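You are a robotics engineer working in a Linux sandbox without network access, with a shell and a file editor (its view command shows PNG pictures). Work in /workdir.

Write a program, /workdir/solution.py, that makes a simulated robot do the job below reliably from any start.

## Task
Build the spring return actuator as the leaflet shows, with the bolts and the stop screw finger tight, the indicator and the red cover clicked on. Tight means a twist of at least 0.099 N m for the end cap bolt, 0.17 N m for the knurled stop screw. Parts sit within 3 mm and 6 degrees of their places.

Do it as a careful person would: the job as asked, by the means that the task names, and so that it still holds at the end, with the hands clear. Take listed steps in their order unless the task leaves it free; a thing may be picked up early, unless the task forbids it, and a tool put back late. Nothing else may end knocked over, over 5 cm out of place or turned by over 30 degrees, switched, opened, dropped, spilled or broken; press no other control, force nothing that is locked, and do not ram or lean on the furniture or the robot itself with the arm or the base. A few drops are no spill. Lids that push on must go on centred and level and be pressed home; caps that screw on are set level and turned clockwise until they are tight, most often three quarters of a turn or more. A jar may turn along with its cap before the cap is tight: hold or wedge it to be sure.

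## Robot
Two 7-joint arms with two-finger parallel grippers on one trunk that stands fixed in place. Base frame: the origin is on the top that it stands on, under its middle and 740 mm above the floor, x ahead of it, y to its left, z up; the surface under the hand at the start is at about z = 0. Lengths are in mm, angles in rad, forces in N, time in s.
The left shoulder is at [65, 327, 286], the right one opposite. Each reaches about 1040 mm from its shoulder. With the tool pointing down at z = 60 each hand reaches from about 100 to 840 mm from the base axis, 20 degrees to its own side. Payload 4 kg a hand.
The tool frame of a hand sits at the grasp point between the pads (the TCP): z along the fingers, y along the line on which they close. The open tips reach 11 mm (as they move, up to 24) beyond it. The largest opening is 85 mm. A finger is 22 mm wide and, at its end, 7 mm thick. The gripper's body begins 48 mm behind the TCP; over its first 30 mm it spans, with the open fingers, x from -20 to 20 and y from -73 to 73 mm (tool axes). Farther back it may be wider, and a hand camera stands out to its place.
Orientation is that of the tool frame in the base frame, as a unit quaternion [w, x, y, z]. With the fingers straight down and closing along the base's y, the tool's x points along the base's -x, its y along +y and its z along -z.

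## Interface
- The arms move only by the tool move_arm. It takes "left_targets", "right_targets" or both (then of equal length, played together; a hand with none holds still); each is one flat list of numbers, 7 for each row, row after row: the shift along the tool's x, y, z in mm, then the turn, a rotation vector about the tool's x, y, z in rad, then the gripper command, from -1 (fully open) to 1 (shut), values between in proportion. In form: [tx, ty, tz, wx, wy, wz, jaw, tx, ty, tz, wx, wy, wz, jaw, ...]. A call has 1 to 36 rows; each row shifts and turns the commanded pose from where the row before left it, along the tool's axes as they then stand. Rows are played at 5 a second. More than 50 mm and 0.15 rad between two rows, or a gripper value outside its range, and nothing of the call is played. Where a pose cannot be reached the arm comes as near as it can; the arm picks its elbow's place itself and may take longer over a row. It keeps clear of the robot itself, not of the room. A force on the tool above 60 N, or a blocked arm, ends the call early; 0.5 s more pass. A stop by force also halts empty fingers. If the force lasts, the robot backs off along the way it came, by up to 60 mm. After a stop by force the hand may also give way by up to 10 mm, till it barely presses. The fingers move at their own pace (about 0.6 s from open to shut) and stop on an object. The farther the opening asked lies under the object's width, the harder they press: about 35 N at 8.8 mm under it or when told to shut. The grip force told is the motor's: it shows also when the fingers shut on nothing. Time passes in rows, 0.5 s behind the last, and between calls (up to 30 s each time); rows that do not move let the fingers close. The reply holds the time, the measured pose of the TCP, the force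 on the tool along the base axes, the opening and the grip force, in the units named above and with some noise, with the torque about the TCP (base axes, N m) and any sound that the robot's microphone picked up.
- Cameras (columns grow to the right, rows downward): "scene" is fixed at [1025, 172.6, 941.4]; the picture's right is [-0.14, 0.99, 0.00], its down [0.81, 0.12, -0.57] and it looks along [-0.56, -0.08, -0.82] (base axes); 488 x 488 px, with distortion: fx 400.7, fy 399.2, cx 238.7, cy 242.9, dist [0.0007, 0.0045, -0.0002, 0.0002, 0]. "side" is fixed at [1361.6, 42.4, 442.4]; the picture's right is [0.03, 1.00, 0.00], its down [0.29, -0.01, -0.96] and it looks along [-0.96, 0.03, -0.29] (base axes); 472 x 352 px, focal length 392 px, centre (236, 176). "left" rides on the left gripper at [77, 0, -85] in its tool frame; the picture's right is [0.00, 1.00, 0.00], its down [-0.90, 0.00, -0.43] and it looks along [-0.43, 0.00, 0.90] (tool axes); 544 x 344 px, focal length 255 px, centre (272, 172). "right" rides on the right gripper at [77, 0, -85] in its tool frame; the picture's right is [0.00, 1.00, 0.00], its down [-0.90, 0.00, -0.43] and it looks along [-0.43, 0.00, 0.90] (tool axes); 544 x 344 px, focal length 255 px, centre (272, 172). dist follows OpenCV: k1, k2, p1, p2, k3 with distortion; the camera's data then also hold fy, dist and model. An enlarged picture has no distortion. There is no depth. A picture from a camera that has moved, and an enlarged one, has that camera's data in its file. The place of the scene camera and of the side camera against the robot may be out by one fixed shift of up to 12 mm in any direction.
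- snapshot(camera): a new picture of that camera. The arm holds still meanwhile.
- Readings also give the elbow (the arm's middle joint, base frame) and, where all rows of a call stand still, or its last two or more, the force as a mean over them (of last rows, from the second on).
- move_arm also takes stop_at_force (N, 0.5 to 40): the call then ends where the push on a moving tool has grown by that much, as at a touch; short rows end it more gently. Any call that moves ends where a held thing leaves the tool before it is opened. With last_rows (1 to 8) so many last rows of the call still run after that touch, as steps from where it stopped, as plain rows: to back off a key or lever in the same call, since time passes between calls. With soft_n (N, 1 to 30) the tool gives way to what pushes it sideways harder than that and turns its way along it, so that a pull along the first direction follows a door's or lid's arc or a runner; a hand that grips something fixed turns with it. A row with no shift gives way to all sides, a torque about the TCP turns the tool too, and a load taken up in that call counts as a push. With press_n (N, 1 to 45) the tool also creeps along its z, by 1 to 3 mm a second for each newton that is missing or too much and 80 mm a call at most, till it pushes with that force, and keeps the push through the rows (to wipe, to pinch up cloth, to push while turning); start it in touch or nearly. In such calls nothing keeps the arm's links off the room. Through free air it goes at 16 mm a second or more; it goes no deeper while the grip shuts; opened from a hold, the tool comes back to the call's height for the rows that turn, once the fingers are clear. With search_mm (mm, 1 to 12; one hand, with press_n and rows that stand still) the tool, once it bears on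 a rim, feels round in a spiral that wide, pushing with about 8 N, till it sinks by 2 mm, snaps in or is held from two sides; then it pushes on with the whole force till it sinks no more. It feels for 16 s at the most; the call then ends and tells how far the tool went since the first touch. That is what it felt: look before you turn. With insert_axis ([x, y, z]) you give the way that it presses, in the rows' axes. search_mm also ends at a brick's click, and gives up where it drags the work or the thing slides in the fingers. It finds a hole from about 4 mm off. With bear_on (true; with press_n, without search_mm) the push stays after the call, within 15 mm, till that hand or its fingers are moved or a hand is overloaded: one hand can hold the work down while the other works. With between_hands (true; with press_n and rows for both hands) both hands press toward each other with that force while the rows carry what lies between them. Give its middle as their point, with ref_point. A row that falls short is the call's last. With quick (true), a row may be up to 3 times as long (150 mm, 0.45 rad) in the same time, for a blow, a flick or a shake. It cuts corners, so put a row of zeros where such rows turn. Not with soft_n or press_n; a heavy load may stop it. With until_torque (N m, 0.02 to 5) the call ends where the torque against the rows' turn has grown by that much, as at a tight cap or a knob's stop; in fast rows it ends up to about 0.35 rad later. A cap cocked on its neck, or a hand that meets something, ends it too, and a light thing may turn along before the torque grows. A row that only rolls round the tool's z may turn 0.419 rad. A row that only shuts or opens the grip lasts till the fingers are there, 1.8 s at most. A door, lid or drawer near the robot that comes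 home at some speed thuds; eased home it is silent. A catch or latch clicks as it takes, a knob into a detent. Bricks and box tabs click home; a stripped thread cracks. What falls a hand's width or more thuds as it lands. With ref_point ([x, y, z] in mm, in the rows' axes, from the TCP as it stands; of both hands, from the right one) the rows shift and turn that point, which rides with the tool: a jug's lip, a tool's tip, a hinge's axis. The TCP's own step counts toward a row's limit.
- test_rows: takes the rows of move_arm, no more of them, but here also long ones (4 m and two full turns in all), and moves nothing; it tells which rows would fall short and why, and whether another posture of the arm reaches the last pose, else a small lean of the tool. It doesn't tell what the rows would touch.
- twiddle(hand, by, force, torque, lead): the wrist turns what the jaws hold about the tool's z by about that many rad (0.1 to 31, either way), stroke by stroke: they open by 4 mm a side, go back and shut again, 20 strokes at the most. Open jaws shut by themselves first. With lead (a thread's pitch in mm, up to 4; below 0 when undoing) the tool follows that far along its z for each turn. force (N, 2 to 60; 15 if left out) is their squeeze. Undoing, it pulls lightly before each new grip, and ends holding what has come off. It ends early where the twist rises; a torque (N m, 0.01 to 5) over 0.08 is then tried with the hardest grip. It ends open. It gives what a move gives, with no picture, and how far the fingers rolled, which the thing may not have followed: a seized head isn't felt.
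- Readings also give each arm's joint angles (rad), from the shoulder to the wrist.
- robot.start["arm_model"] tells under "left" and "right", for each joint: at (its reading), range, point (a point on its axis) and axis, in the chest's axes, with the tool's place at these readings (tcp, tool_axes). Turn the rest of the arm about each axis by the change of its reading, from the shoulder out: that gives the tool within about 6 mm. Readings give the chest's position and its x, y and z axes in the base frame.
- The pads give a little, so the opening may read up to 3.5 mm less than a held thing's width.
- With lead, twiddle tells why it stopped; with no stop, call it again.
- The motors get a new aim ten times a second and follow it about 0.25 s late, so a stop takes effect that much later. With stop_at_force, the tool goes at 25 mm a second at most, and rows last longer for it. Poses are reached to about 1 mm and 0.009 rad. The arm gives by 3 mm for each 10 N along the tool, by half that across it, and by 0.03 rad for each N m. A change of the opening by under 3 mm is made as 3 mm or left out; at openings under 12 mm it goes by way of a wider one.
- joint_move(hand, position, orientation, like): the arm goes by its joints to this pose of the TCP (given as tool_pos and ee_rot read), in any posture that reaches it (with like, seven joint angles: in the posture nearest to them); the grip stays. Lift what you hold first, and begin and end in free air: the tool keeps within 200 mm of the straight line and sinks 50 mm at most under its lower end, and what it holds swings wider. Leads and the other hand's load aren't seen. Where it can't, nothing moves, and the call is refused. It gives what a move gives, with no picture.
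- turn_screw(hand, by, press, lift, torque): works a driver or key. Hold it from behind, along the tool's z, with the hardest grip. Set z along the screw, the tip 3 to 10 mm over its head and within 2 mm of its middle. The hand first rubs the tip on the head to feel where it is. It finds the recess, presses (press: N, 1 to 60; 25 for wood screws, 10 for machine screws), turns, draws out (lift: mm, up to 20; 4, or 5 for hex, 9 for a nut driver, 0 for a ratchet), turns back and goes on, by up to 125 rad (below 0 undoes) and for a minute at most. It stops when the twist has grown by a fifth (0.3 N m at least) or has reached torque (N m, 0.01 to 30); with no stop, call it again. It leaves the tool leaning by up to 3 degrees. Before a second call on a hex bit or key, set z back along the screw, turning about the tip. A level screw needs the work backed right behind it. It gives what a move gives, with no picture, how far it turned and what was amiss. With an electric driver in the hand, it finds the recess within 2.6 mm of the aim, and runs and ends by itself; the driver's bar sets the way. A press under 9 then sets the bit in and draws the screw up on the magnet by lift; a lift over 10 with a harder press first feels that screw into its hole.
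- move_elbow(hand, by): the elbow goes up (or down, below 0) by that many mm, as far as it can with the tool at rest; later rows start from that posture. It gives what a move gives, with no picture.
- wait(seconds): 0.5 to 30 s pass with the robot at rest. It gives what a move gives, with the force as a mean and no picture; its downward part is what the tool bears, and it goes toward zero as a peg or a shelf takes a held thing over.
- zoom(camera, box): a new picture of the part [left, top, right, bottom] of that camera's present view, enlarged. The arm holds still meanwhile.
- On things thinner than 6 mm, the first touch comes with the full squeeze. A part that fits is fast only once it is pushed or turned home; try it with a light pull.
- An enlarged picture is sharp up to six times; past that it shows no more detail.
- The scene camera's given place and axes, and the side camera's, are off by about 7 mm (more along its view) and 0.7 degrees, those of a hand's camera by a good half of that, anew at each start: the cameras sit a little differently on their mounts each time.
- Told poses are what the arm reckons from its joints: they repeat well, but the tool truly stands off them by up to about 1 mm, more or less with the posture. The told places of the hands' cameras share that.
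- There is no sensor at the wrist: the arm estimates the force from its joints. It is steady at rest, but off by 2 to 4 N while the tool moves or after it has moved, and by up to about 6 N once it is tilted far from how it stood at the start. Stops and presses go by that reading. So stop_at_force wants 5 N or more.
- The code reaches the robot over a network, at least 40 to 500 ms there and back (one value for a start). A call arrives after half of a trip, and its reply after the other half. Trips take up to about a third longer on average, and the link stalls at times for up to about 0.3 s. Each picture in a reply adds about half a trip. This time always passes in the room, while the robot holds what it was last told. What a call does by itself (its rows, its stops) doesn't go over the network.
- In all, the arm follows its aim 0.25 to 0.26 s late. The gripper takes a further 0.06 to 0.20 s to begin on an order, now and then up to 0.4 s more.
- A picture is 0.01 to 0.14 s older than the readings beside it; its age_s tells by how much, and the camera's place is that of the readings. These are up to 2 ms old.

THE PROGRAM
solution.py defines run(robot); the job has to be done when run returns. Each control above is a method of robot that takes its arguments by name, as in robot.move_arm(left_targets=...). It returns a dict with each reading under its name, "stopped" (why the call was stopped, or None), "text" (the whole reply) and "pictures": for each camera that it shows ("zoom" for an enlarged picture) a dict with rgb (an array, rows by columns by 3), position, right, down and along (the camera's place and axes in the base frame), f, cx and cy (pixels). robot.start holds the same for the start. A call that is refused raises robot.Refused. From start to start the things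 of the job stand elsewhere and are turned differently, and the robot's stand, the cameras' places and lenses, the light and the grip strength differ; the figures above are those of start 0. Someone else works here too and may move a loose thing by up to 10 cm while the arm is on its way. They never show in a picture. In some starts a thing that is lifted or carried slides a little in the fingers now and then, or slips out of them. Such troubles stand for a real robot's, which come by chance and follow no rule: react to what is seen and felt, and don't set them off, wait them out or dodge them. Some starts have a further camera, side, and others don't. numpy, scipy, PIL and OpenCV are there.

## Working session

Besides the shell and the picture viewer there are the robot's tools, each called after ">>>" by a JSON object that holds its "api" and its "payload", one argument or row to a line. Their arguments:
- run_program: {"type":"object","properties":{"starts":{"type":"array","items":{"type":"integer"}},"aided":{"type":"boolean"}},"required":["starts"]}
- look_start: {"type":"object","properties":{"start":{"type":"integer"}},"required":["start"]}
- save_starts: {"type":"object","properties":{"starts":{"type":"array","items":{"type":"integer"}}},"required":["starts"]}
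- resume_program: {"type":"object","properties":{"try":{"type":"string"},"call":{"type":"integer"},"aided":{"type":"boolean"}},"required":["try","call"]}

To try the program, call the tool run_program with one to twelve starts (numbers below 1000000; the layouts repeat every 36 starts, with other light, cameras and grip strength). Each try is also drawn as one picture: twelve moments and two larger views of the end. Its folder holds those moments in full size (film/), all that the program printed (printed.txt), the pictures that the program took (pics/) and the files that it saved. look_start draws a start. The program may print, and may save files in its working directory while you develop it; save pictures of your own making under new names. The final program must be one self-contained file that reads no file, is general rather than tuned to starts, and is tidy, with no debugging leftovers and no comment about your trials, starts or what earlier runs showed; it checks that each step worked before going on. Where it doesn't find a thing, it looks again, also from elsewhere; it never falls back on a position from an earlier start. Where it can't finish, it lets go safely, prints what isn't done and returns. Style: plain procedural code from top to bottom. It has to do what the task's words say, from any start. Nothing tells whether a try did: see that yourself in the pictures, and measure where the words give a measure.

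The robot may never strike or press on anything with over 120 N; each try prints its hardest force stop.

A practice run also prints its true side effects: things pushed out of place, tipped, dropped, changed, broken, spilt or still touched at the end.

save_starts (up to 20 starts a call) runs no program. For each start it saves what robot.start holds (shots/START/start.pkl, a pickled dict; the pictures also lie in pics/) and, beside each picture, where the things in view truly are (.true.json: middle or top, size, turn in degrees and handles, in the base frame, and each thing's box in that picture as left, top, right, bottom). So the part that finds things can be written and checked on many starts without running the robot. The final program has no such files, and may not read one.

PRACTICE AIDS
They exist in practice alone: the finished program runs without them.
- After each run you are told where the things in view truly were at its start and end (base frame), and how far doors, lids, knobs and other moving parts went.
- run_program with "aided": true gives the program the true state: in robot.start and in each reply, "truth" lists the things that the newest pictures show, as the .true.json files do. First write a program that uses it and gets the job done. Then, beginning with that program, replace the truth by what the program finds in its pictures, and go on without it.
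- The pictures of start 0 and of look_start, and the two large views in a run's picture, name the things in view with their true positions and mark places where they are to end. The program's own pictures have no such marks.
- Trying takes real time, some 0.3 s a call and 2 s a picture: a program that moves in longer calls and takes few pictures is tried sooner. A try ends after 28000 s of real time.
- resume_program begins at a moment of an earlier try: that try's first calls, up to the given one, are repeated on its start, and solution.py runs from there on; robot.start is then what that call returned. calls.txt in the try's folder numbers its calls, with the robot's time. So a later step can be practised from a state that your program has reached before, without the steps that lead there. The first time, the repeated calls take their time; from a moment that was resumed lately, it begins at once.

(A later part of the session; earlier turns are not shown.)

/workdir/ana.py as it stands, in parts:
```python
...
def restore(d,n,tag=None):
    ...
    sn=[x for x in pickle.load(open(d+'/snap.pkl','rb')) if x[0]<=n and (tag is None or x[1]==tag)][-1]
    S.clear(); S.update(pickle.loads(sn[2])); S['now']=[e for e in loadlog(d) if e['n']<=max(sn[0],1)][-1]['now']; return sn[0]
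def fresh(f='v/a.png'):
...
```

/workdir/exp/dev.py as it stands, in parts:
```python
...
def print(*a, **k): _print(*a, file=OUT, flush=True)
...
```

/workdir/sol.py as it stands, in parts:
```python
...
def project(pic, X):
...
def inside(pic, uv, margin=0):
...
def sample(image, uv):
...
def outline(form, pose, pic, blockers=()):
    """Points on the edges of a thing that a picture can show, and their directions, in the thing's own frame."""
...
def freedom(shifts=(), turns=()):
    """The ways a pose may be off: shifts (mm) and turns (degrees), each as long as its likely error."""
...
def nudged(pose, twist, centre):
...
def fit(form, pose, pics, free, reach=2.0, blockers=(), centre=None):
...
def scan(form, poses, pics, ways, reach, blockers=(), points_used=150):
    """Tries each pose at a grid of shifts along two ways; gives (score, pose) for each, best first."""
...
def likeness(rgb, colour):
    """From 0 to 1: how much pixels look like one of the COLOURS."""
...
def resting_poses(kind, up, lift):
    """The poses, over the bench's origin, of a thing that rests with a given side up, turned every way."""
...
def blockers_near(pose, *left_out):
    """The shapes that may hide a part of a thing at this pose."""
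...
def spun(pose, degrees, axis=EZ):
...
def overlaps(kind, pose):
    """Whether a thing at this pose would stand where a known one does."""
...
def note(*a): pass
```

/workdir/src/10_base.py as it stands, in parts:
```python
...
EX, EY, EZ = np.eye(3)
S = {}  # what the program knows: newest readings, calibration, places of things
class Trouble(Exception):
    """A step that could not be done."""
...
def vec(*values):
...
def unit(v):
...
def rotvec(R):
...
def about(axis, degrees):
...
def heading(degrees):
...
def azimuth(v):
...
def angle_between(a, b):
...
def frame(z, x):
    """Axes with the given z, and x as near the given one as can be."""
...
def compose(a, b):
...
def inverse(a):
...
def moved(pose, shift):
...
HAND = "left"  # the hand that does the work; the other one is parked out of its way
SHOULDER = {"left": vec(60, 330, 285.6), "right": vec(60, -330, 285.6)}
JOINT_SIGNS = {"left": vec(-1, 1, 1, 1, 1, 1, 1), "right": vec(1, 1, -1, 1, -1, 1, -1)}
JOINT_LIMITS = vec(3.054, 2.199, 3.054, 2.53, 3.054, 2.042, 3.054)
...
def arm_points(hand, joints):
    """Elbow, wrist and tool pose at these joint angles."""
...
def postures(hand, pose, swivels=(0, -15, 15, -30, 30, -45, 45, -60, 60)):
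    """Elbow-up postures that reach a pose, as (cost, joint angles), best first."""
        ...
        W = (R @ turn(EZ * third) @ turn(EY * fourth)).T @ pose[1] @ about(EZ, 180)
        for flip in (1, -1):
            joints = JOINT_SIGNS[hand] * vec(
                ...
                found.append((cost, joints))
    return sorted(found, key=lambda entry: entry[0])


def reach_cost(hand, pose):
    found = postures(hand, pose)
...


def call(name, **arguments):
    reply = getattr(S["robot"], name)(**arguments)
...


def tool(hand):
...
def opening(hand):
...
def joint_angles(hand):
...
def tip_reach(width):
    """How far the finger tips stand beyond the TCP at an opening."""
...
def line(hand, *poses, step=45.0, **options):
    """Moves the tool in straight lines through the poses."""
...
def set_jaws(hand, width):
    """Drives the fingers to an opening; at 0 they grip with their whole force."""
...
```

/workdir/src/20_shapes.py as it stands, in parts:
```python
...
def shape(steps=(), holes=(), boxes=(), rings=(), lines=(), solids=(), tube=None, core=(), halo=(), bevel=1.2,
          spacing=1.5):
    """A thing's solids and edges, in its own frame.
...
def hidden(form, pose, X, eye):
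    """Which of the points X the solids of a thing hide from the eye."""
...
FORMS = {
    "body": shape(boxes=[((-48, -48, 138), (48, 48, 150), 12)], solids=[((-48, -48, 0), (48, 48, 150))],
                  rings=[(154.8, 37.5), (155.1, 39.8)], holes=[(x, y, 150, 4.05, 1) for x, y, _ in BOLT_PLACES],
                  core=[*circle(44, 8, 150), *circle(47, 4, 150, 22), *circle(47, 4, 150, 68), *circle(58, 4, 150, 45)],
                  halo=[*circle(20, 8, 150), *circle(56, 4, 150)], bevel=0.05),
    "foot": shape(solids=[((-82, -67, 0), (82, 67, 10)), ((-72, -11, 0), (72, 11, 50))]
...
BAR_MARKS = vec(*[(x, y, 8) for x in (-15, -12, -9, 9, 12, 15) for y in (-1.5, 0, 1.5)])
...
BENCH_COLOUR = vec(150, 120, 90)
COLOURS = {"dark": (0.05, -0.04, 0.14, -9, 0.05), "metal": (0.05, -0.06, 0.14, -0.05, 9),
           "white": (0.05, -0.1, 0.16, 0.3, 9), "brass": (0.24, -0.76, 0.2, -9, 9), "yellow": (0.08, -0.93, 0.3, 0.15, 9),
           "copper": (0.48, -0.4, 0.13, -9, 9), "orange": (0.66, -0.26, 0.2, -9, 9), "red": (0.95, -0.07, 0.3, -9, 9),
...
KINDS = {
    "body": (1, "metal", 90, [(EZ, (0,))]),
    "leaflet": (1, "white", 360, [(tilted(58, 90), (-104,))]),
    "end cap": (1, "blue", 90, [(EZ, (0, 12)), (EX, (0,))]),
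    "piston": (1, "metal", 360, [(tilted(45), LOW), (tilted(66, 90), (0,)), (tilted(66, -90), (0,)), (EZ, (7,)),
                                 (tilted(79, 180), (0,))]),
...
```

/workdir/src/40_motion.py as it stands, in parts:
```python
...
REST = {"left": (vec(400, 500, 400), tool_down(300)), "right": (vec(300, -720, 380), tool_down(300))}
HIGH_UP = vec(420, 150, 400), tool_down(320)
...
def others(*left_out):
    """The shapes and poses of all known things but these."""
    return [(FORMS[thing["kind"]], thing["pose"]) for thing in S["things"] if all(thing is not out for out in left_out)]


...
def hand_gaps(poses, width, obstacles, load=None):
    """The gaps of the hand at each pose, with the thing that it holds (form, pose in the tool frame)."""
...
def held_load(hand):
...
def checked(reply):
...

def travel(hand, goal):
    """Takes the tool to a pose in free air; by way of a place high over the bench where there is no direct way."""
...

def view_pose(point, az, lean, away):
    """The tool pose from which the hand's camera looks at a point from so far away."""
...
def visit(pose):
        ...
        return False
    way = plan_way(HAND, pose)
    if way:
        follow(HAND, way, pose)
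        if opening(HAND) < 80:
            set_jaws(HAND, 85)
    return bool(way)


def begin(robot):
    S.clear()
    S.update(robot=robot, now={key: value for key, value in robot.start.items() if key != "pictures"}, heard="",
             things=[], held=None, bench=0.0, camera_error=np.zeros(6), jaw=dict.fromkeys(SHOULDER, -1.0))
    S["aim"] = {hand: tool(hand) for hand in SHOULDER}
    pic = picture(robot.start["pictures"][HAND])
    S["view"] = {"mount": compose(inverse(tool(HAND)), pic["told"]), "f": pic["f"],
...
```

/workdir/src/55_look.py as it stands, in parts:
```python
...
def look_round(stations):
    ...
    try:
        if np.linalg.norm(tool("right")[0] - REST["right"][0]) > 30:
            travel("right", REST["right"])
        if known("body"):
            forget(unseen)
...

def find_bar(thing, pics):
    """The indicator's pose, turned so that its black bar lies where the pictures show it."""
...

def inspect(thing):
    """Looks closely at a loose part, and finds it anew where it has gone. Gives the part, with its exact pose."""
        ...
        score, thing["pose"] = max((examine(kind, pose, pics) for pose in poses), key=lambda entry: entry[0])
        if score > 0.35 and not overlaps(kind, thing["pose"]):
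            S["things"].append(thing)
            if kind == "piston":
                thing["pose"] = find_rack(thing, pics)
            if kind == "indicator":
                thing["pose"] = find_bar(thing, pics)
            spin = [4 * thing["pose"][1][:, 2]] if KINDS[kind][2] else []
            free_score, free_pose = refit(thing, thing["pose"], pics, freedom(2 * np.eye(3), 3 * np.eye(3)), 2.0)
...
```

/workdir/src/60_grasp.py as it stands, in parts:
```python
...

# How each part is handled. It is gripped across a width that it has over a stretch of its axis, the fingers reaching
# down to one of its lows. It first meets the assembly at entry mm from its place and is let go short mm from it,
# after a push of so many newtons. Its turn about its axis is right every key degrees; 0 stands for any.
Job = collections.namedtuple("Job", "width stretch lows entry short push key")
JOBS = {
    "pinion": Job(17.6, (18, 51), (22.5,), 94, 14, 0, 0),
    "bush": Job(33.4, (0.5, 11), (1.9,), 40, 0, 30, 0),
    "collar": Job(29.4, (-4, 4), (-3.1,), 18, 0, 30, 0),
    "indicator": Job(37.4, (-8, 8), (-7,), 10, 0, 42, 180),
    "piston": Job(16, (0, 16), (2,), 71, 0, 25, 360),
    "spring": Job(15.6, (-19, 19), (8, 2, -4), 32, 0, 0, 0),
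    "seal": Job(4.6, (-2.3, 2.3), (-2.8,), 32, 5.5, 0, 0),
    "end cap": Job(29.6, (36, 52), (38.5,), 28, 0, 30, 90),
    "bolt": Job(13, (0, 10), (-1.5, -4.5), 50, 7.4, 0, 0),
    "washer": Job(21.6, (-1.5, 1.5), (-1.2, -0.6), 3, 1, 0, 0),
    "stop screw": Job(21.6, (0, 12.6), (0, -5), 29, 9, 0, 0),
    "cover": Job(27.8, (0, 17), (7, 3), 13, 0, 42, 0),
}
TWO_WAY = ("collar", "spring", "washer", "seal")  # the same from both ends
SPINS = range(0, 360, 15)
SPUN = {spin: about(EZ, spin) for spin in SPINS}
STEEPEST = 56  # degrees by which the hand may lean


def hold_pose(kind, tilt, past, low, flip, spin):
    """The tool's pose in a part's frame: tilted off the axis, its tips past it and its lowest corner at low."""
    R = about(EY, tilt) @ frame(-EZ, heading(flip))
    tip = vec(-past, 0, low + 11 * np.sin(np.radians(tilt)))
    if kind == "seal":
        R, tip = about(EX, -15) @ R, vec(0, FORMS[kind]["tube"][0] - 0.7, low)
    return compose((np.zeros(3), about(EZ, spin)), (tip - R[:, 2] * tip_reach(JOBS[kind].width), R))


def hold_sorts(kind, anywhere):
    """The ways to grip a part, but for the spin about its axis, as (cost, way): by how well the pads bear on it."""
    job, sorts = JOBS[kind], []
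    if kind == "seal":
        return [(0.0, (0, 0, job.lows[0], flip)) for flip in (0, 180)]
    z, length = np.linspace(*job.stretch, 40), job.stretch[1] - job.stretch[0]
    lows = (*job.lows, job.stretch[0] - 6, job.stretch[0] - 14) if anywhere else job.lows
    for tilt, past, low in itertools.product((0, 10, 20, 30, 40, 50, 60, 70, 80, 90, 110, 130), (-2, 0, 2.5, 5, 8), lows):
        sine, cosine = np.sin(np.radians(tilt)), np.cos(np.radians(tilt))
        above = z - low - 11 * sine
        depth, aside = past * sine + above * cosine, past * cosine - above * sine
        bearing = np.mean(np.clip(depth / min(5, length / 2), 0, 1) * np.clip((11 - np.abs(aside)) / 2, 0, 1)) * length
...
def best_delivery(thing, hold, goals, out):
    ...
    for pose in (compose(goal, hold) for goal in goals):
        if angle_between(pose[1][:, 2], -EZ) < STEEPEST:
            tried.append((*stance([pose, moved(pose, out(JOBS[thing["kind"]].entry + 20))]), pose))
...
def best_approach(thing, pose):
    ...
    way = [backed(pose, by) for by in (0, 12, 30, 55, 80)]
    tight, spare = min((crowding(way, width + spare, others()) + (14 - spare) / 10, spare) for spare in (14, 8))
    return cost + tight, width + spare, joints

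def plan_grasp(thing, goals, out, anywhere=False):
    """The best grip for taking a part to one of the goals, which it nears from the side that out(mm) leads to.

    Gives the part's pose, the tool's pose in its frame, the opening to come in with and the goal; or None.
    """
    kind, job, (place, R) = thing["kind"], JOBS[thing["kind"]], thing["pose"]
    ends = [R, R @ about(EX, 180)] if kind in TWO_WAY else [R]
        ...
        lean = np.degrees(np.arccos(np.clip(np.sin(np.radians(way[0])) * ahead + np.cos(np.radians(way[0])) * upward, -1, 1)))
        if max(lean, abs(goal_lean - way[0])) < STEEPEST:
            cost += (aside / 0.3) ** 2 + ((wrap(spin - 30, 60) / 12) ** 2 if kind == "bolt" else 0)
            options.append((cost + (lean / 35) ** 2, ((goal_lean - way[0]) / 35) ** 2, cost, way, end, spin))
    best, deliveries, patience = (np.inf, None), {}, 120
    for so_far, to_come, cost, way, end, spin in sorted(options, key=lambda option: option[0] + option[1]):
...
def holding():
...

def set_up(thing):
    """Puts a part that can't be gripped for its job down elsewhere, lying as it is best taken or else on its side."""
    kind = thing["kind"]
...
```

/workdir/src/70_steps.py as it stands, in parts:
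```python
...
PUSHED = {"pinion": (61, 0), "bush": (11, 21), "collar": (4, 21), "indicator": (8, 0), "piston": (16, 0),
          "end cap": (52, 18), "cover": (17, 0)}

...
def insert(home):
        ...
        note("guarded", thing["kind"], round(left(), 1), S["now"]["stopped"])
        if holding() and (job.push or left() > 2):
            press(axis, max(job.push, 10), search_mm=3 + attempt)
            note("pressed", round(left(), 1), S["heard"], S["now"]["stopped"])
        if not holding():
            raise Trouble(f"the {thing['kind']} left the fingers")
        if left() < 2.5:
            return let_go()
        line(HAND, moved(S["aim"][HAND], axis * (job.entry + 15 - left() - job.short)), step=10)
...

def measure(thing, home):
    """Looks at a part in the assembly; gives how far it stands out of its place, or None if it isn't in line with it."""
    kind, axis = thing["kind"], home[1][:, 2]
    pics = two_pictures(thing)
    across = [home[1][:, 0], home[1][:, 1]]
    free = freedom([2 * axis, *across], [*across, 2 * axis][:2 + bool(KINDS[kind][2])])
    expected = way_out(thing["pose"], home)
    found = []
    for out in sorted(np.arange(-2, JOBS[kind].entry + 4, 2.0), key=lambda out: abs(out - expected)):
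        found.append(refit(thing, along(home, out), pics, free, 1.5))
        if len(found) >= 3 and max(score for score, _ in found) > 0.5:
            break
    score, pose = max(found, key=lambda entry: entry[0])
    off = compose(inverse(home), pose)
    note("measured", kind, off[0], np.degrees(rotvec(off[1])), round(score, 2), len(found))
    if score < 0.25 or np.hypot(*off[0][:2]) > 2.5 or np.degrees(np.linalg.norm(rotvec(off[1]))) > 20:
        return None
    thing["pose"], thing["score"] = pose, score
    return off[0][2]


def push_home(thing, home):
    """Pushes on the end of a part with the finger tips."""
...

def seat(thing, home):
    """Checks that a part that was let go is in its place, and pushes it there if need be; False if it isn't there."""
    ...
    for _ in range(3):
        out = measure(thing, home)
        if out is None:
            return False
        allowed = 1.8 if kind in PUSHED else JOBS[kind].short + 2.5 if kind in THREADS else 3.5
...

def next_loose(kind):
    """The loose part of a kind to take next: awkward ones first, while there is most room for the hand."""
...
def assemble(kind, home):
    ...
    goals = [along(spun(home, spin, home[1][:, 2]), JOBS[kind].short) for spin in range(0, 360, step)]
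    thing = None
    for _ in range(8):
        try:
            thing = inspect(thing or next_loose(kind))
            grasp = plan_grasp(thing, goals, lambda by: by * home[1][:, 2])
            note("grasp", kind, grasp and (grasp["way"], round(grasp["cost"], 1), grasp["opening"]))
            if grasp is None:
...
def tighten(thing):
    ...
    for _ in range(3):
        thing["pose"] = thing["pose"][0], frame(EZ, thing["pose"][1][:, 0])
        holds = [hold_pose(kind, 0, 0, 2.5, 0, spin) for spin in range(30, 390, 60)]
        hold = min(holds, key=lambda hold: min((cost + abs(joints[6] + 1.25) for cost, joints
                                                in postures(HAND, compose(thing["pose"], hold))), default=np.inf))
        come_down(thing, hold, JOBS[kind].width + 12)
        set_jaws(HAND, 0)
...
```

```bash
cd /workdir && cat tp.py; python3 - <<'EOF'
from truth import *
o,T=truth(0); seen=set()
for t in T:
    if t['name'] not in seen: seen.add(t['name']); print(t['name'],t['size'],t.get('foot_top_z'),end=' | ')
EOF
```

```text
"offline planner test on synthetic worlds from the truth"
from ana import *
from truth import truth
import sys,time
def world(s):
    o,T=truth(s); S.clear(); B=(vec(*o,0),about(EZ,45)); S.update(body=dict(kind='body',pose=B),bench=0.0,held=None)
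    S['things']=[S['body'],dict(kind='foot',pose=B)]
    def add(k,p,R=np.eye(3)): S['things'].append(dict(kind=k,pose=in_body(p,R),fitted=False))
    for k,p in (('tray',(242,-135,0)),('rack',(243,55,0)),('spring plate',(-300,-110,0)),('seal plate',(-300,20,0)),('piston holder',(-168,-119,0)),('washer stand',(200,-17,0))): add(k,p)
    add('leaflet',(190,270,130),frame(vec(0,-.85,.53),EX))
    for k,p in (('pinion',(160,-135,19)),('bush',(218,-129,22.7)),('collar',(270,-135,20.7)),('indicator',(324,-135,24.7))): add(k,p,SIDEWAYS)
    add('seal',(-300,20,17.3)); add('washer',(200,-17,15.5))
    for k in range(4): add('bolt',(148+46*k,55,54))
    add('cover',(190,-240,0)); add('stop screw',(380,-60,10.8),frame(heading(37*s),EZ))
    for t in T:
        c=vec(*t['B'],t['centre'][2]); yaw=t['yaw']-45
        if 'spring' in t['name']: add('spring',c,about(EZ,yaw)@about(EY,t['tilt']))
        if 'end cap' in t['name'] and 'actuator' in t['name']: add('end cap',c*(1,1,0),about(EZ,yaw))
        if 'piston' in t['name']:
            up=tilted(45) if t['tilt']==45 else tilted(66,90) if t['tilt']==66 else tilted(t['tilt'])
            R=about(EZ,yaw)@frame(up,EX+0.01*EY if up[2]>.99 else EZ).T; p=c+R[:,2]*25
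            if t['tilt']>40: p[2]=(10 if s==10 else 0)-(FORMS['piston']['corners']@up).min()
            add('piston',p,R)
def homes():
    for k in ("pinion", "bush", "collar", "indicator", "piston"): yield k,in_body(*HOMES[k])
    for k in (0,2,4,1,3,5): yield 'spring',in_body(POCKETS[k]+163*EZ)
    for k in ('seal','end cap'): yield k,in_body(*HOMES[k])
    for k in (0,2,1,3): yield 'bolt',in_body(BOLT_PLACES[k]+190*EZ)
    for k in ('washer','stop screw','cover'): yield k,in_body(*HOMES[k])
if __name__=='__main__':
  for s in map(int,sys.argv[2:]):
    world(s); print('START',s)
    for kind,home in homes():
        th=next_loose(kind); t=time.time()
        if sys.argv[1]=='all' or kind in sys.argv[1]:
            goals=[along(spun(home,sp,home[1][:,2]),JOBS[kind].short) for sp in range(0,360,JOBS[kind].key or 15)]
            g=plan_grasp(th,goals,lambda by:by*home[1][:,2])
            if g:
                P=compose(g['pose'],g['hold']); Q=compose(g['goal'],g['hold'])
                print(f"  {kind:10} at {th['pose'][0].round()} {g['way']} cost {g['cost']:.1f} open+{g['opening']-JOBS[kind].width:.0f} pick az{azimuth(P[1][:,0])%360:.0f} T{angle_between(P[1][:,2],-EZ):.0f} place az{azimuth(Q[1][:,0])%360:.0f} T{angle_between(Q[1][:,2],-EZ):.0f} {time.time()-t:.1f}s")
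            else: print(f"  {kind:10} at {th['pose'][0].round()} NONE {time.time()-t:.1f}s")
        th['pose'],th['fitted']=home,True
actuator pinion [26.0, 26.0, 122.0] [6.0, 32.0] | pinion bush [33.0, 33.0, 22.0] [6.0, 39.0] | thrust collar [29.0, 29.0, 8.0] [6.0, 35.0] | actuator piston [74.0, 74.0, 83.0] [9.0, 92.0] | return spring [16.0, 16.0, 38.0] [0.0, 38.0] | end cap seal [88.0, 88.0, 4.0] [15.0, 19.0] | actuator end cap [96.0, 96.0, 51.0] [0.0, 52.0] | sealing washer [20.0, 20.0, 3.0] [14.0, 17.0] | indicator cap [37.0, 37.0, 16.0] [6.0, 43.0] | end cap bolt [13.0, 15.0, 60.0] [4.0, 64.0] | 
```

```bash
cd /workdir && cat > ed.py <<'EOF'
def sub(p,*pairs):
    s=open(p).read()
    for a,b in pairs:
        assert s.count(a)==1,(p,a,s.count(a))
        s=s.replace(a,b)
    open(p,'w').write(s)
def between(p,a,b):
    s=open(p).read(); i=s.index(a); return s[i:s.index(b,i)] if b else s[i:]
EOF
python3 - <<'EOF'
from ed import *
p='src/10_base.py'
sub(p,(between(p,'        for flip in (1, -1):','    return sorted(found'),'''        joints = JOINT_SIGNS[hand] * vec(first, lean, third, fourth, np.arctan2(W[1, 2], W[0, 2]),
                                         np.arccos(np.clip(W[2, 2], -1, 1)), np.arctan2(W[2, 1], -W[2, 0]))
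        room = JOINT_LIMITS - np.abs(joints)
        if room.min() > 0.06:
            cost = (swivel / 40) ** 2 + np.sum(np.maximum(0, 0.4 - room) ** 2) * 20 + max(0, 135 - to_trunk) / 12
            cost += 8 * max(0, 0.45 - joints[5]) + 8 * max(0, 0.55 - fourth)
            found.append((cost + 0.3 * joints[4] ** 2 + 0.12 * joints[6] ** 2, joints))
'''),(between(p,'def reach_cost','def call('),''))
p='src/40_motion.py'
sub(p,('''    """The shapes and poses of all known things but these."""
    return [(FORMS[thing["kind"]], thing["pose"]) for thing in S["things"] if all(thing is not out for out in left_out)]
''','''    """The shapes and poses of the parked arm and of all known things but these."""
    return S["parked arm"] + [(FORMS[thing["kind"]], thing["pose"]) for thing in S["things"]
                              if all(thing is not out for out in left_out)]
'''),
(between(p,'def travel(','def view_pose'),'''def draw_clear(hand):
    """Moves the tool a little way in a straight line, up and towards the open middle of the bench, if that is free."""
    here = S["aim"][hand]
    for shift in (unit(HIGH_UP[0] - here[0] + EZ) * 120, EZ * 80):
        poses = [moved(here, shift * share) for share in np.linspace(0.2, 1, 5)]
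        if postures(hand, poses[-1]) and hand_gaps(poses, opening(hand), others(), held_load(hand)).min() > 10:
            checked(line(hand, poses[-1]))
            return


def travel(hand, goal):
    """Takes the tool to a pose in free air; by way of a place high over the bench where there is no direct way."""
    for attempt in range(4):
        try:
            way = plan_way(hand, goal) if attempt != 2 else None
            detour = None if way else plan_way(hand, HIGH_UP)
            if detour:
                follow(hand, detour, HIGH_UP)
                way = plan_way(hand, goal)
            if way:
                return follow(hand, way, goal)
        except S["robot"].Refused as refusal:
            print(f"Taking another way: {refusal}.")
        draw_clear(hand)
    raise Trouble("no clear way leads to a pose")


def park_other_arm():
    """Puts the arm that isn't used out of the way, and counts it among the obstacles."""
    travel("right", REST["right"])
    elbow, wrist, _ = arm_points("right", joint_angles("right"))
    S["parked arm"] = [(shape([(-60, np.linalg.norm(b - a) + 60, 70)]), (a, frame(b - a, EX)))
                       for a, b in ((SHOULDER["right"], elbow), (elbow, wrist), (wrist, REST["right"][0]))]


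'''),
('''    way = plan_way(HAND, pose)
    if way:
        follow(HAND, way, pose)
        if opening(HAND) < 80:
            set_jaws(HAND, 85)
    return bool(way)
''','''    way = plan_way(HAND, pose)
    if way is None:
        return False
    try:
        follow(HAND, way, pose)
    except S["robot"].Refused:
        return False
    if opening(HAND) < 80:
        set_jaws(HAND, 85)
    return True
'''),
('''    S["aim"] = {hand: tool(hand) for hand in SHOULDER}
''','''    S["aim"], S["parked arm"] = {hand: tool(hand) for hand in SHOULDER}, []
'''))
p='src/55_look.py'
sub(p,('''        if np.linalg.norm(tool("right")[0] - REST["right"][0]) > 30:
            travel("right", REST["right"])
''','''        if not S["parked arm"]:
            park_other_arm()
'''),
(between(p,'def find_bar(','def inspect('),'''def bar_evidence(thing, pose, pics):
    """How plainly the pictures show the indicator's black bar where it would be at this pose."""
    X, likes = BAR_MARKS @ pose[1].T + pose[0], []
    for pic in pics:
        uv = project(pic, X)
        seen = inside(pic, uv, 2)
        for blocker in [(FORMS["indicator"], pose), *pic["fingers"], *blockers_near(pose, thing)]:
            seen &= ~hidden(*blocker, X, pic["at"])
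        likes += list(likeness(sample(pic["rgb"], uv), "black")[seen] - 0.3)
    return np.sum(likes) / (len(likes) + len(X) / 2)


def rack_evidence(thing, pose, pics):
    """How plainly the pictures show the piston's rack where it would be at this pose."""
    blockers = [(FORMS["piston disc"], pose), *blockers_near(pose, thing)]
    shown = sum(len(outline(FORMS["piston rack"], pose, pic, blockers)[0]) for pic in pics)
    return fit(FORMS["piston rack"], pose, pics, freedom(0.3 * np.eye(3)), 1.0, blockers)[1] * shown / (shown + 50) - 0.1


def told_apart(thing, turns, evidence, pics):
    """Of the turns that leave a thing's outline much the same, the one that shows; looks from lower down until one does."""
    poses, more = [(thing["pose"][0], thing["pose"][1] @ R) for R in turns], close_pictures(thing, (20, 30, 40))
    while True:
        score, pose = max(((evidence(thing, pose, pics), pose) for pose in poses), key=lambda entry: entry[0])
        note("told apart", round(score, 2), len(pics))
        pic = next(more, None) if score < 0.22 and len(pics) < 7 else None
        if pic is None:
            return pose
        pics.append(pic)


def any_tilt(thing, pics):
    """Draws a part onto close pictures with every freedom, also as leaning on something; gives (score, pose)."""
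    kind, pose, free = thing["kind"], thing["pose"], freedom(2 * np.eye(3), 3 * np.eye(3))
    found, middle = [refit(thing, pose, pics, free, 2.0)], middle_of(kind, pose)
    if found[0][0] < 0.75:
        leaning = [nudged(pose, vec(0, 0, FORMS[kind]["radius"] * np.sin(tilt), *heading(az) * tilt), middle)
                   for tilt in np.radians([8, 17]) for az in range(0, 360, 45)]
        for _, rough in scan(FORMS[kind], leaning, pics, (EX, EY), 8.0, blockers_near(pose, thing))[:4]:
            score, rough = refit(thing, rough, pics, freedom(3 * np.eye(3), 5 * np.eye(3)), 3.0)
            found.append((score - 0.05, rough))
    return max(found, key=lambda entry: entry[0])


'''),
('''        if score > 0.35 and not overlaps(kind, thing["pose"]):
            S["things"].append(thing)
            if kind == "piston":
                thing["pose"] = find_rack(thing, pics)
            if kind == "indicator":
                thing["pose"] = find_bar(thing, pics)
''','''        if score > 0.15:
            score, thing["pose"] = any_tilt(thing, pics)
        if score > 0.4 and not overlaps(kind, thing["pose"]):
            S["things"].append(thing)
            if kind == "piston":
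                thing["pose"] = told_apart(thing, [about(EZ, spin) for spin in range(0, 360, 60)], rack_evidence, pics)
            if kind == "indicator":
                turns = [about(EY, flip) @ about(EZ, spin) for flip in (0, 180) for spin in range(0, 180, 10)]
                thing["pose"] = told_apart(thing, turns, bar_evidence, pics)
'''))
p='src/20_shapes.py'
sub(p,('''COLOURS = {"dark": (0.05, -0.04, 0.14, -9, 0.05), "metal": (0.05, -0.06, 0.14, -0.05, 9),
''','''COLOURS = {"dark": (0.05, -0.04, 0.14, -9, 0.05), "black": (0.05, -0.1, 0.4, -9, -0.4),
           "metal": (0.05, -0.06, 0.14, -0.05, 9),
'''))
p='src/60_grasp.py'
sub(p,(between(p,'# How each part is handled','TWO_WAY'),'''# How each part is handled. It is gripped across a width that it has over a stretch of its axis, the fingers reaching
# down to one of its lows. It first meets the assembly at entry mm from its place and is let go short mm from it,
# after a push of so many newtons; stopping over rim mm before that, it stands on a rim. Its turn about its axis is
# right every key degrees; 0 stands for any.
Job = collections.namedtuple("Job", "width stretch lows entry short push rim key")
JOBS = {
    "pinion": Job(17.6, (18, 51), (22.5,), 94, 14, 0, 2.5, 0),
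    "bush": Job(33.4, (0.5, 11), (1.9,), 40, 0, 30, 10, 0),
    "collar": Job(29.4, (-4, 4), (-3.1,), 18, 0, 30, 6, 0),
    "indicator": Job(37.4, (-8, 8), (-7,), 10, 0, 42, 6, 180),
    "piston": Job(16, (0, 16), (2,), 71, 0, 25, 12, 360),
    "spring": Job(15.6, (-19, 19), (8, 2, -4), 32, 0, 0, 3.5, 0),
    "seal": Job(4.6, (-2.3, 2.3), (-2.8, -1.4), 32, 5.5, 0, 4, 0),
    "end cap": Job(29.6, (36, 52), (38.5,), 28, 0, 30, 7, 90),
    "bolt": Job(13, (0, 10), (-1.5, -4.5, -8), 50, 7.4, 0, 1, 0),
    "washer": Job(20.6, (-1.5, 1.5), (-2.8, -1.2, -0.6), 3, 3, 0, 3, 0),
    "stop screw": Job(21.6, (0, 12.6), (0, -5), 29, 9, 0, 2.5, 0),
    "cover": Job(27.8, (0, 17), (7, 3), 13, 0, 42, 8, 0),
}
'''),
('''STEEPEST = 56  # degrees by which the hand may lean
''','''STEEPEST_PICK, STEEPEST_DELIVERY = 56, 75  # degrees by which the hand may lean
'''),
(between(p,'def hold_pose(','    z, length ='),'''def hold_pose(kind, tilt, past, low, flip, spin):
    """The tool's pose in a part's frame: tilted off the axis, its tips past it and its lowest corner at low.

    The seal is held by its wall, the hand tilted outwards.
    """
    R = about(EY, tilt) @ frame(-EZ, heading(flip))
    tip = vec(-past, 0, low + 11 * np.sin(np.radians(tilt)))
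    if kind == "seal":
        R = about(EX, -tilt) @ frame(-EZ, heading(flip))
        tip = vec(0, FORMS[kind]["tube"][0] + low * np.tan(np.radians(tilt)), low)
    return compose((np.zeros(3), about(EZ, spin)), (tip - R[:, 2] * tip_reach(JOBS[kind].width), R))


def hold_sorts(kind, anywhere):
    """The ways to grip a part, but for the spin about its axis, as (cost, way): by how well the pads bear on it."""
    job, sorts = JOBS[kind], []
    if kind == "seal":
        return [(2.0 * job.lows.index(low), (tilt, 0, low, flip))
                for tilt in (15, 8, 0) for low in job.lows for flip in (0, 180)]
'''),
("-EZ) < STEEPEST:","-EZ) < STEEPEST_DELIVERY:"),
("(14 - spare) / 10, spare) for spare in (14, 8))","(14 - spare) ** 2 / 60, spare) for spare in (14, 8, 4))"),
("def plan_grasp(thing, goals, out, anywhere=False):","def plan_grasp(thing, goals, out, deliveries, anywhere=False):"),
('''    Gives the part's pose, the tool's pose in its frame, the opening to come in with and the goal; or None.
''','''    Gives the part's pose, the tool's pose in its frame, the opening to come in with and the goal; or None.
    Deliveries is a store of what has been worked out for these goals before.
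'''),
("if max(lean, abs(goal_lean - way[0])) < STEEPEST:","if lean < STEEPEST_PICK and abs(goal_lean - way[0]) < STEEPEST_DELIVERY:"),
("best, deliveries, patience = (np.inf, None), {}, 120","best, patience = (np.inf, None), 120"),
(between(p,'def set_up(',None),'''def set_up(thing, goals, out):
    """Puts a part that can't be gripped for its goals down elsewhere: so that it can be, or else on its side."""
    kind, was, deliveries = thing["kind"], thing["pose"], {}

    def handy(pose):
        thing["pose"] = pose
        grasp, thing["pose"] = plan_grasp(thing, goals, out, deliveries), was
        return grasp is not None and grasp["cost"] < 10

    for (up, wanted), spot in itertools.product(((KINDS[kind][3][0][0], handy), (EX, None)), free_spots(thing)):
        place, R = resting_poses(kind, up, 0)[0]
        upright = abs(up[2]) > 0.99
        rests = [(spot * (1, 1, 0) + place, about(EZ, yaw) @ R) for yaw in range(0, 360, 30)]
        if wanted:
            rests = rests * wanted(rests[0]) if upright and not KINDS[kind][2] else list(filter(wanted, rests))
        spins = (0,) if upright or KINDS[kind][2] == 360 else range(0, 360, KINDS[kind][2] or 90)
        rests = [(place, R @ about(EZ, spin)) for place, R in rests for spin in spins]
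        grasp = rests and plan_grasp(thing, rests, lambda by: by * EZ, {}, anywhere=True)
        if grasp:
            note("set up", kind, grasp["way"], grasp["goal"], grasp["cost"])
            take(thing, grasp)
            return put_down(grasp["goal"])
    raise Trouble(f"the {kind} can't be gripped where it lies")
'''))
p='src/70_steps.py'
sub(p,('''          "end cap": (52, 18), "cover": (17, 0)}''','''          "seal": (2.3, 78), "end cap": (52, 18), "cover": (17, 0)}'''),
('''        if holding() and (job.push or left() > 2):
            press(axis, max(job.push, 10), search_mm=3 + attempt)
            note("pressed", round(left(), 1), S["heard"], S["now"]["stopped"])
''','''        if holding() and job.push and left() < job.rim:
            press(axis, job.push)
            note("pressed", round(left(), 1), S["heard"], S["now"]["stopped"])
        if holding() and left() > min(job.rim, 2.5) * (1 if job.push else 0) + (0 if job.push else job.rim):
            press(axis, max(job.push, 10), search_mm=3 + attempt)
            note("searched", round(left(), 1), S["heard"], S["now"]["stopped"])
'''.replace("min(job.rim, 2.5) * (1 if job.push else 0) + (0 if job.push else job.rim)","(2.5 if job.push else job.rim)")),
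('''        if left() < 2.5:
''','''        if left() < max(2.5, 0 if job.push else job.rim):
'''),
(between(p,'def measure(','def push_home'),'''def measure(thing, home):
    """Looks at a part in the assembly; gives its pose in the frame of its place, or None if it isn't in line with it."""
    kind, (*across, axis) = thing["kind"], home[1].T
    pics, expected = two_pictures(thing), way_out(thing["pose"], home)
    spins = range(0, 60, 10) if kind == "bolt" else range(-12, 13, 3) if JOBS[kind].key else (0,)
    poses = [along(spun(home, spin, axis), out) for out in np.arange(-2, JOBS[kind].entry + 4, 1.5) for spin in spins
             if abs(out - expected) < 14]
    free = freedom([2 * axis, *across], [*across, 3 * axis][:2 + bool(KINDS[kind][2])])
    rough = scan(FORMS[kind], poses or [home], pics, across, 2.4, blockers_near(home, thing))
    score, pose = max((refit(thing, pose, pics, free, 1.5) for _, pose in rough[:5]), key=lambda entry: entry[0])
    off = compose(inverse(home), pose)
    note("measured", kind, off[0], np.degrees(rotvec(off[1])), round(score, 2))
    if score < 0.3 or np.hypot(*off[0][:2]) > 3 or angle_between(off[1][:, 2], EZ) > 10:
        return None
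    thing["pose"], thing["score"] = pose, score
    return off


'''),
(between(p,'def seat(','def next_loose'),'''def upright_hold(thing, low, spins, wrist=0.0):
    """The handiest grip from straight above on a part in the assembly, the wrist's roll being near a given one."""
    def awkwardness(hold):
        pose = compose(thing["pose"], hold)
        return (min((cost + abs(joints[6] - wrist) for cost, joints in postures(HAND, pose)), default=np.inf)
                + crowding([pose], JOBS[thing["kind"]].width + 12, others(thing)))

    thing["pose"] = thing["pose"][0], frame(EZ, thing["pose"][1][:, 0])
    return min((hold_pose(thing["kind"], 0, 0, low, 0, spin) for spin in spins), key=awkwardness)


def turn_home(thing, degrees):
    """Turns the end cap by its boss."""
    come_down(thing, upright_hold(thing, 38.5, SPINS), JOBS["end cap"].width + 12)
    set_jaws(HAND, 0)
    line(HAND, spun(S["aim"][HAND], degrees), spun(S["aim"][HAND], degrees))
    thing["pose"] = spun(thing["pose"], degrees)
    set_jaws(HAND, JOBS["end cap"].width + 12)
    line(HAND, backed(S["aim"][HAND], 45), step=15)


def seat(thing, home):
    """Checks that a part that was let go is in its place, and sets it right if need be; False if it isn't there."""
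    kind = thing["kind"]
    allowed = 1.8 if kind in PUSHED else JOBS[kind].short + 2.5 if kind in THREADS else 3.5
    for tries_left in range(4, -1, -1):
        off = measure(thing, home)
        if off is None:
            return False
        out, askew = off[0][2], azimuth(off[1][:, 0]) * (kind == "end cap")
        unheard = kind in CLICKING and not S["heard"] and tries_left > 2
        if kind in PUSHED and tries_left and (out > allowed or unheard):
            push_home(thing, home)
        elif tries_left and abs(askew) > 0.8:
            turn_home(thing, -askew)
        else:
            return out < max(allowed, 2.5)
    return False


'''),
('''    thing = None
    for _ in range(8):''','''    thing = None

    def out(by):
        return by * home[1][:, 2]

    for _ in range(8):'''),
("plan_grasp(thing, goals, lambda by: by * home[1][:, 2])","plan_grasp(thing, goals, out, {})"),
("set_up(thing)\n","set_up(thing, goals, out)\n"),
(between(p,'        thing["pose"] = thing["pose"][0], frame(EZ, thing["pose"][1][:, 0])\n        holds','        come_down(thing, hold, JOBS[kind].width + 12)'),'''        hold = upright_hold(thing, 2.5, range(30, 390, 60), -1.25)
'''),
('''        out = measure(thing, home)
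        if tight and out is not None and out < 1.5:
''','''        off = measure(thing, home)
        if tight and off is not None and off[0][2] < 1.5:
'''))
sub('tp.py',("g=plan_grasp(th,goals,lambda by:by*home[1][:,2])","g=plan_grasp(th,goals,lambda by:by*home[1][:,2],{})"),("bench=0.0,held=None)","bench=0.0,held=None); S['parked arm']=[(shape([(-60,480,70)]),(SHOULDER['right'],frame(vec(70,-126,395),EX)))]"))
sub('ana.py',("S.update(pickle.loads(sn[2]));","S.update(pickle.loads(sn[2])); S.setdefault('parked arm',[]);"))
EOF
./mk.sh exp/notw.py; (OMP_NUM_THREADS=1 python3 tp.py all 6 > /tmp/a.txt &  OMP_NUM_THREADS=1 python3 tp.py "seal washer spring" 9 > /tmp/b.txt; wait); cat /tmp/a.txt /tmp/b.txt
```

```text
START 6
  pinion     at [573. 149.  19.] (80, 5, 22.5, 180, 0) cost 0.7 open+14 pick az315 T10 place az315 T10 0.5s
  bush       at [610. 194.  23.] (80, 8, 1.9, 180, 0) cost 2.7 open+14 pick az315 T10 place az315 T10 1.1s
  collar     at [651. 227.  21.] (90, 5, -3.1, 180, 0) cost 3.1 open+8 pick az315 T0 place az315 T0 1.6s
  indicator  at [689. 265.  25.] (90, 5, -7, 180, 90) cost 0.2 open+14 pick az315 T0 place az315 T0 0.1s
  piston     at [172. 161.  38.] (60, 5, 2, 0, 15) cost 5.7 open+14 pick az273 T19 place az60 T60 4.1s
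  spring     at [  69. -243.   19.] (30, -2, 2, 0, 30) cost 4.4 open+14 pick az75 T30 place az330 T30 24.8s
  spring     at [  74. -125.   19.] (0, 0, 8, 180, 45) cost 0.6 open+14 pick az270 T0 place az330 T0 3.8s
  spring     at [  37. -143.   19.] (0, 0, 8, 180, 15) cost 1.1 open+14 pick az240 T0 place az330 T0 3.8s
  spring     at [233.  -6.  19.] (0, 0, 8, 0, 225) cost 1.7 open+14 pick az270 T0 place az15 T0 14.3s
  spring     at [228.  81.  19.] (0, 0, 8, 0, 225) cost 2.1 open+14 pick az270 T0 place az315 T0 19.3s
  spring     at [ 403. -155.   19.] (0, 0, 8, 0, 165) cost 1.8 open+14 pick az210 T0 place az255 T0 13.9s
  seal       at [138. -67.  17.] (15, 0, -2.8, 0, 180) cost 4.4 open+14 pick az225 T15 place az225 T15 2.7s
  end cap    at [452. -21.   0.] (0, 0, 38.5, 0, 120) cost 0.4 open+14 pick az303 T0 place az345 T0 3.6s
  bolt       at [430. 275.  54.] (0, 0, -1.5, 0, 270) cost 0.1 open+14 pick az315 T0 place az330 T0 0.3s
  bolt       at [463. 307.  54.] (0, 0, -1.5, 0, 270) cost 0.2 open+14 pick az315 T0 place az315 T0 0.3s
  bolt       at [495. 340.  54.] (0, 0, -1.5, 0, 270) cost 0.2 open+14 pick az315 T0 place az315 T0 0.3s
  bolt       at [528. 372.  54.] (0, 0, -1.5, 0, 270) cost 0.2 open+14 pick az315 T0 place az330 T0 0.3s
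  washer     at [518. 261.  16.] (0, 0, -2.8, 0, 270) cost 1.1 open+14 pick az315 T0 place az330 T0 2.3s
  stop screw at [676. 358.  11.] (60, 2.5, -5, 0, 0) cost 5.9 open+14 pick az87 T30 place az240 T60 3.6s
  cover      at [668.  96.   0.] (0, 0, 7, 0, 0) cost 0.7 open+14 pick az45 T0 place az330 T0 1.8s
START 9
  spring     at [363.  70.   8.] NONE 10.2s
  spring     at [  42. -130.   19.] (0, 0, 8, 0, 210) cost 1.3 open+14 pick az255 T0 place az330 T0 3.3s
  spring     at [137. 159.  19.] (20, 0, 2, 0, 255) cost 1.5 open+14 pick az300 T20 place az330 T20 4.6s
  spring     at [ 299. -134.   19.] (0, 0, 8, 0, 210) cost 1.7 open+14 pick az255 T0 place az15 T0 13.6s
  spring     at [411.  62.  19.] (0, 0, 8, 0, 210) cost 1.6 open+14 pick az255 T0 place az315 T0 14.0s
  spring     at [554.  55.  19.] (0, 0, 8, 0, 210) cost 1.7 open+14 pick az255 T0 place az255 T0 14.6s
  seal       at [138.   3.  17.] (15, 0, -2.8, 180, 180) cost 4.5 open+14 pick az45 T15 place az45 T15 2.7s
  washer     at [518. 331.  16.] (0, 0, -2.8, 0, 270) cost 1.2 open+14 pick az315 T0 place az330 T0 2.5s
```

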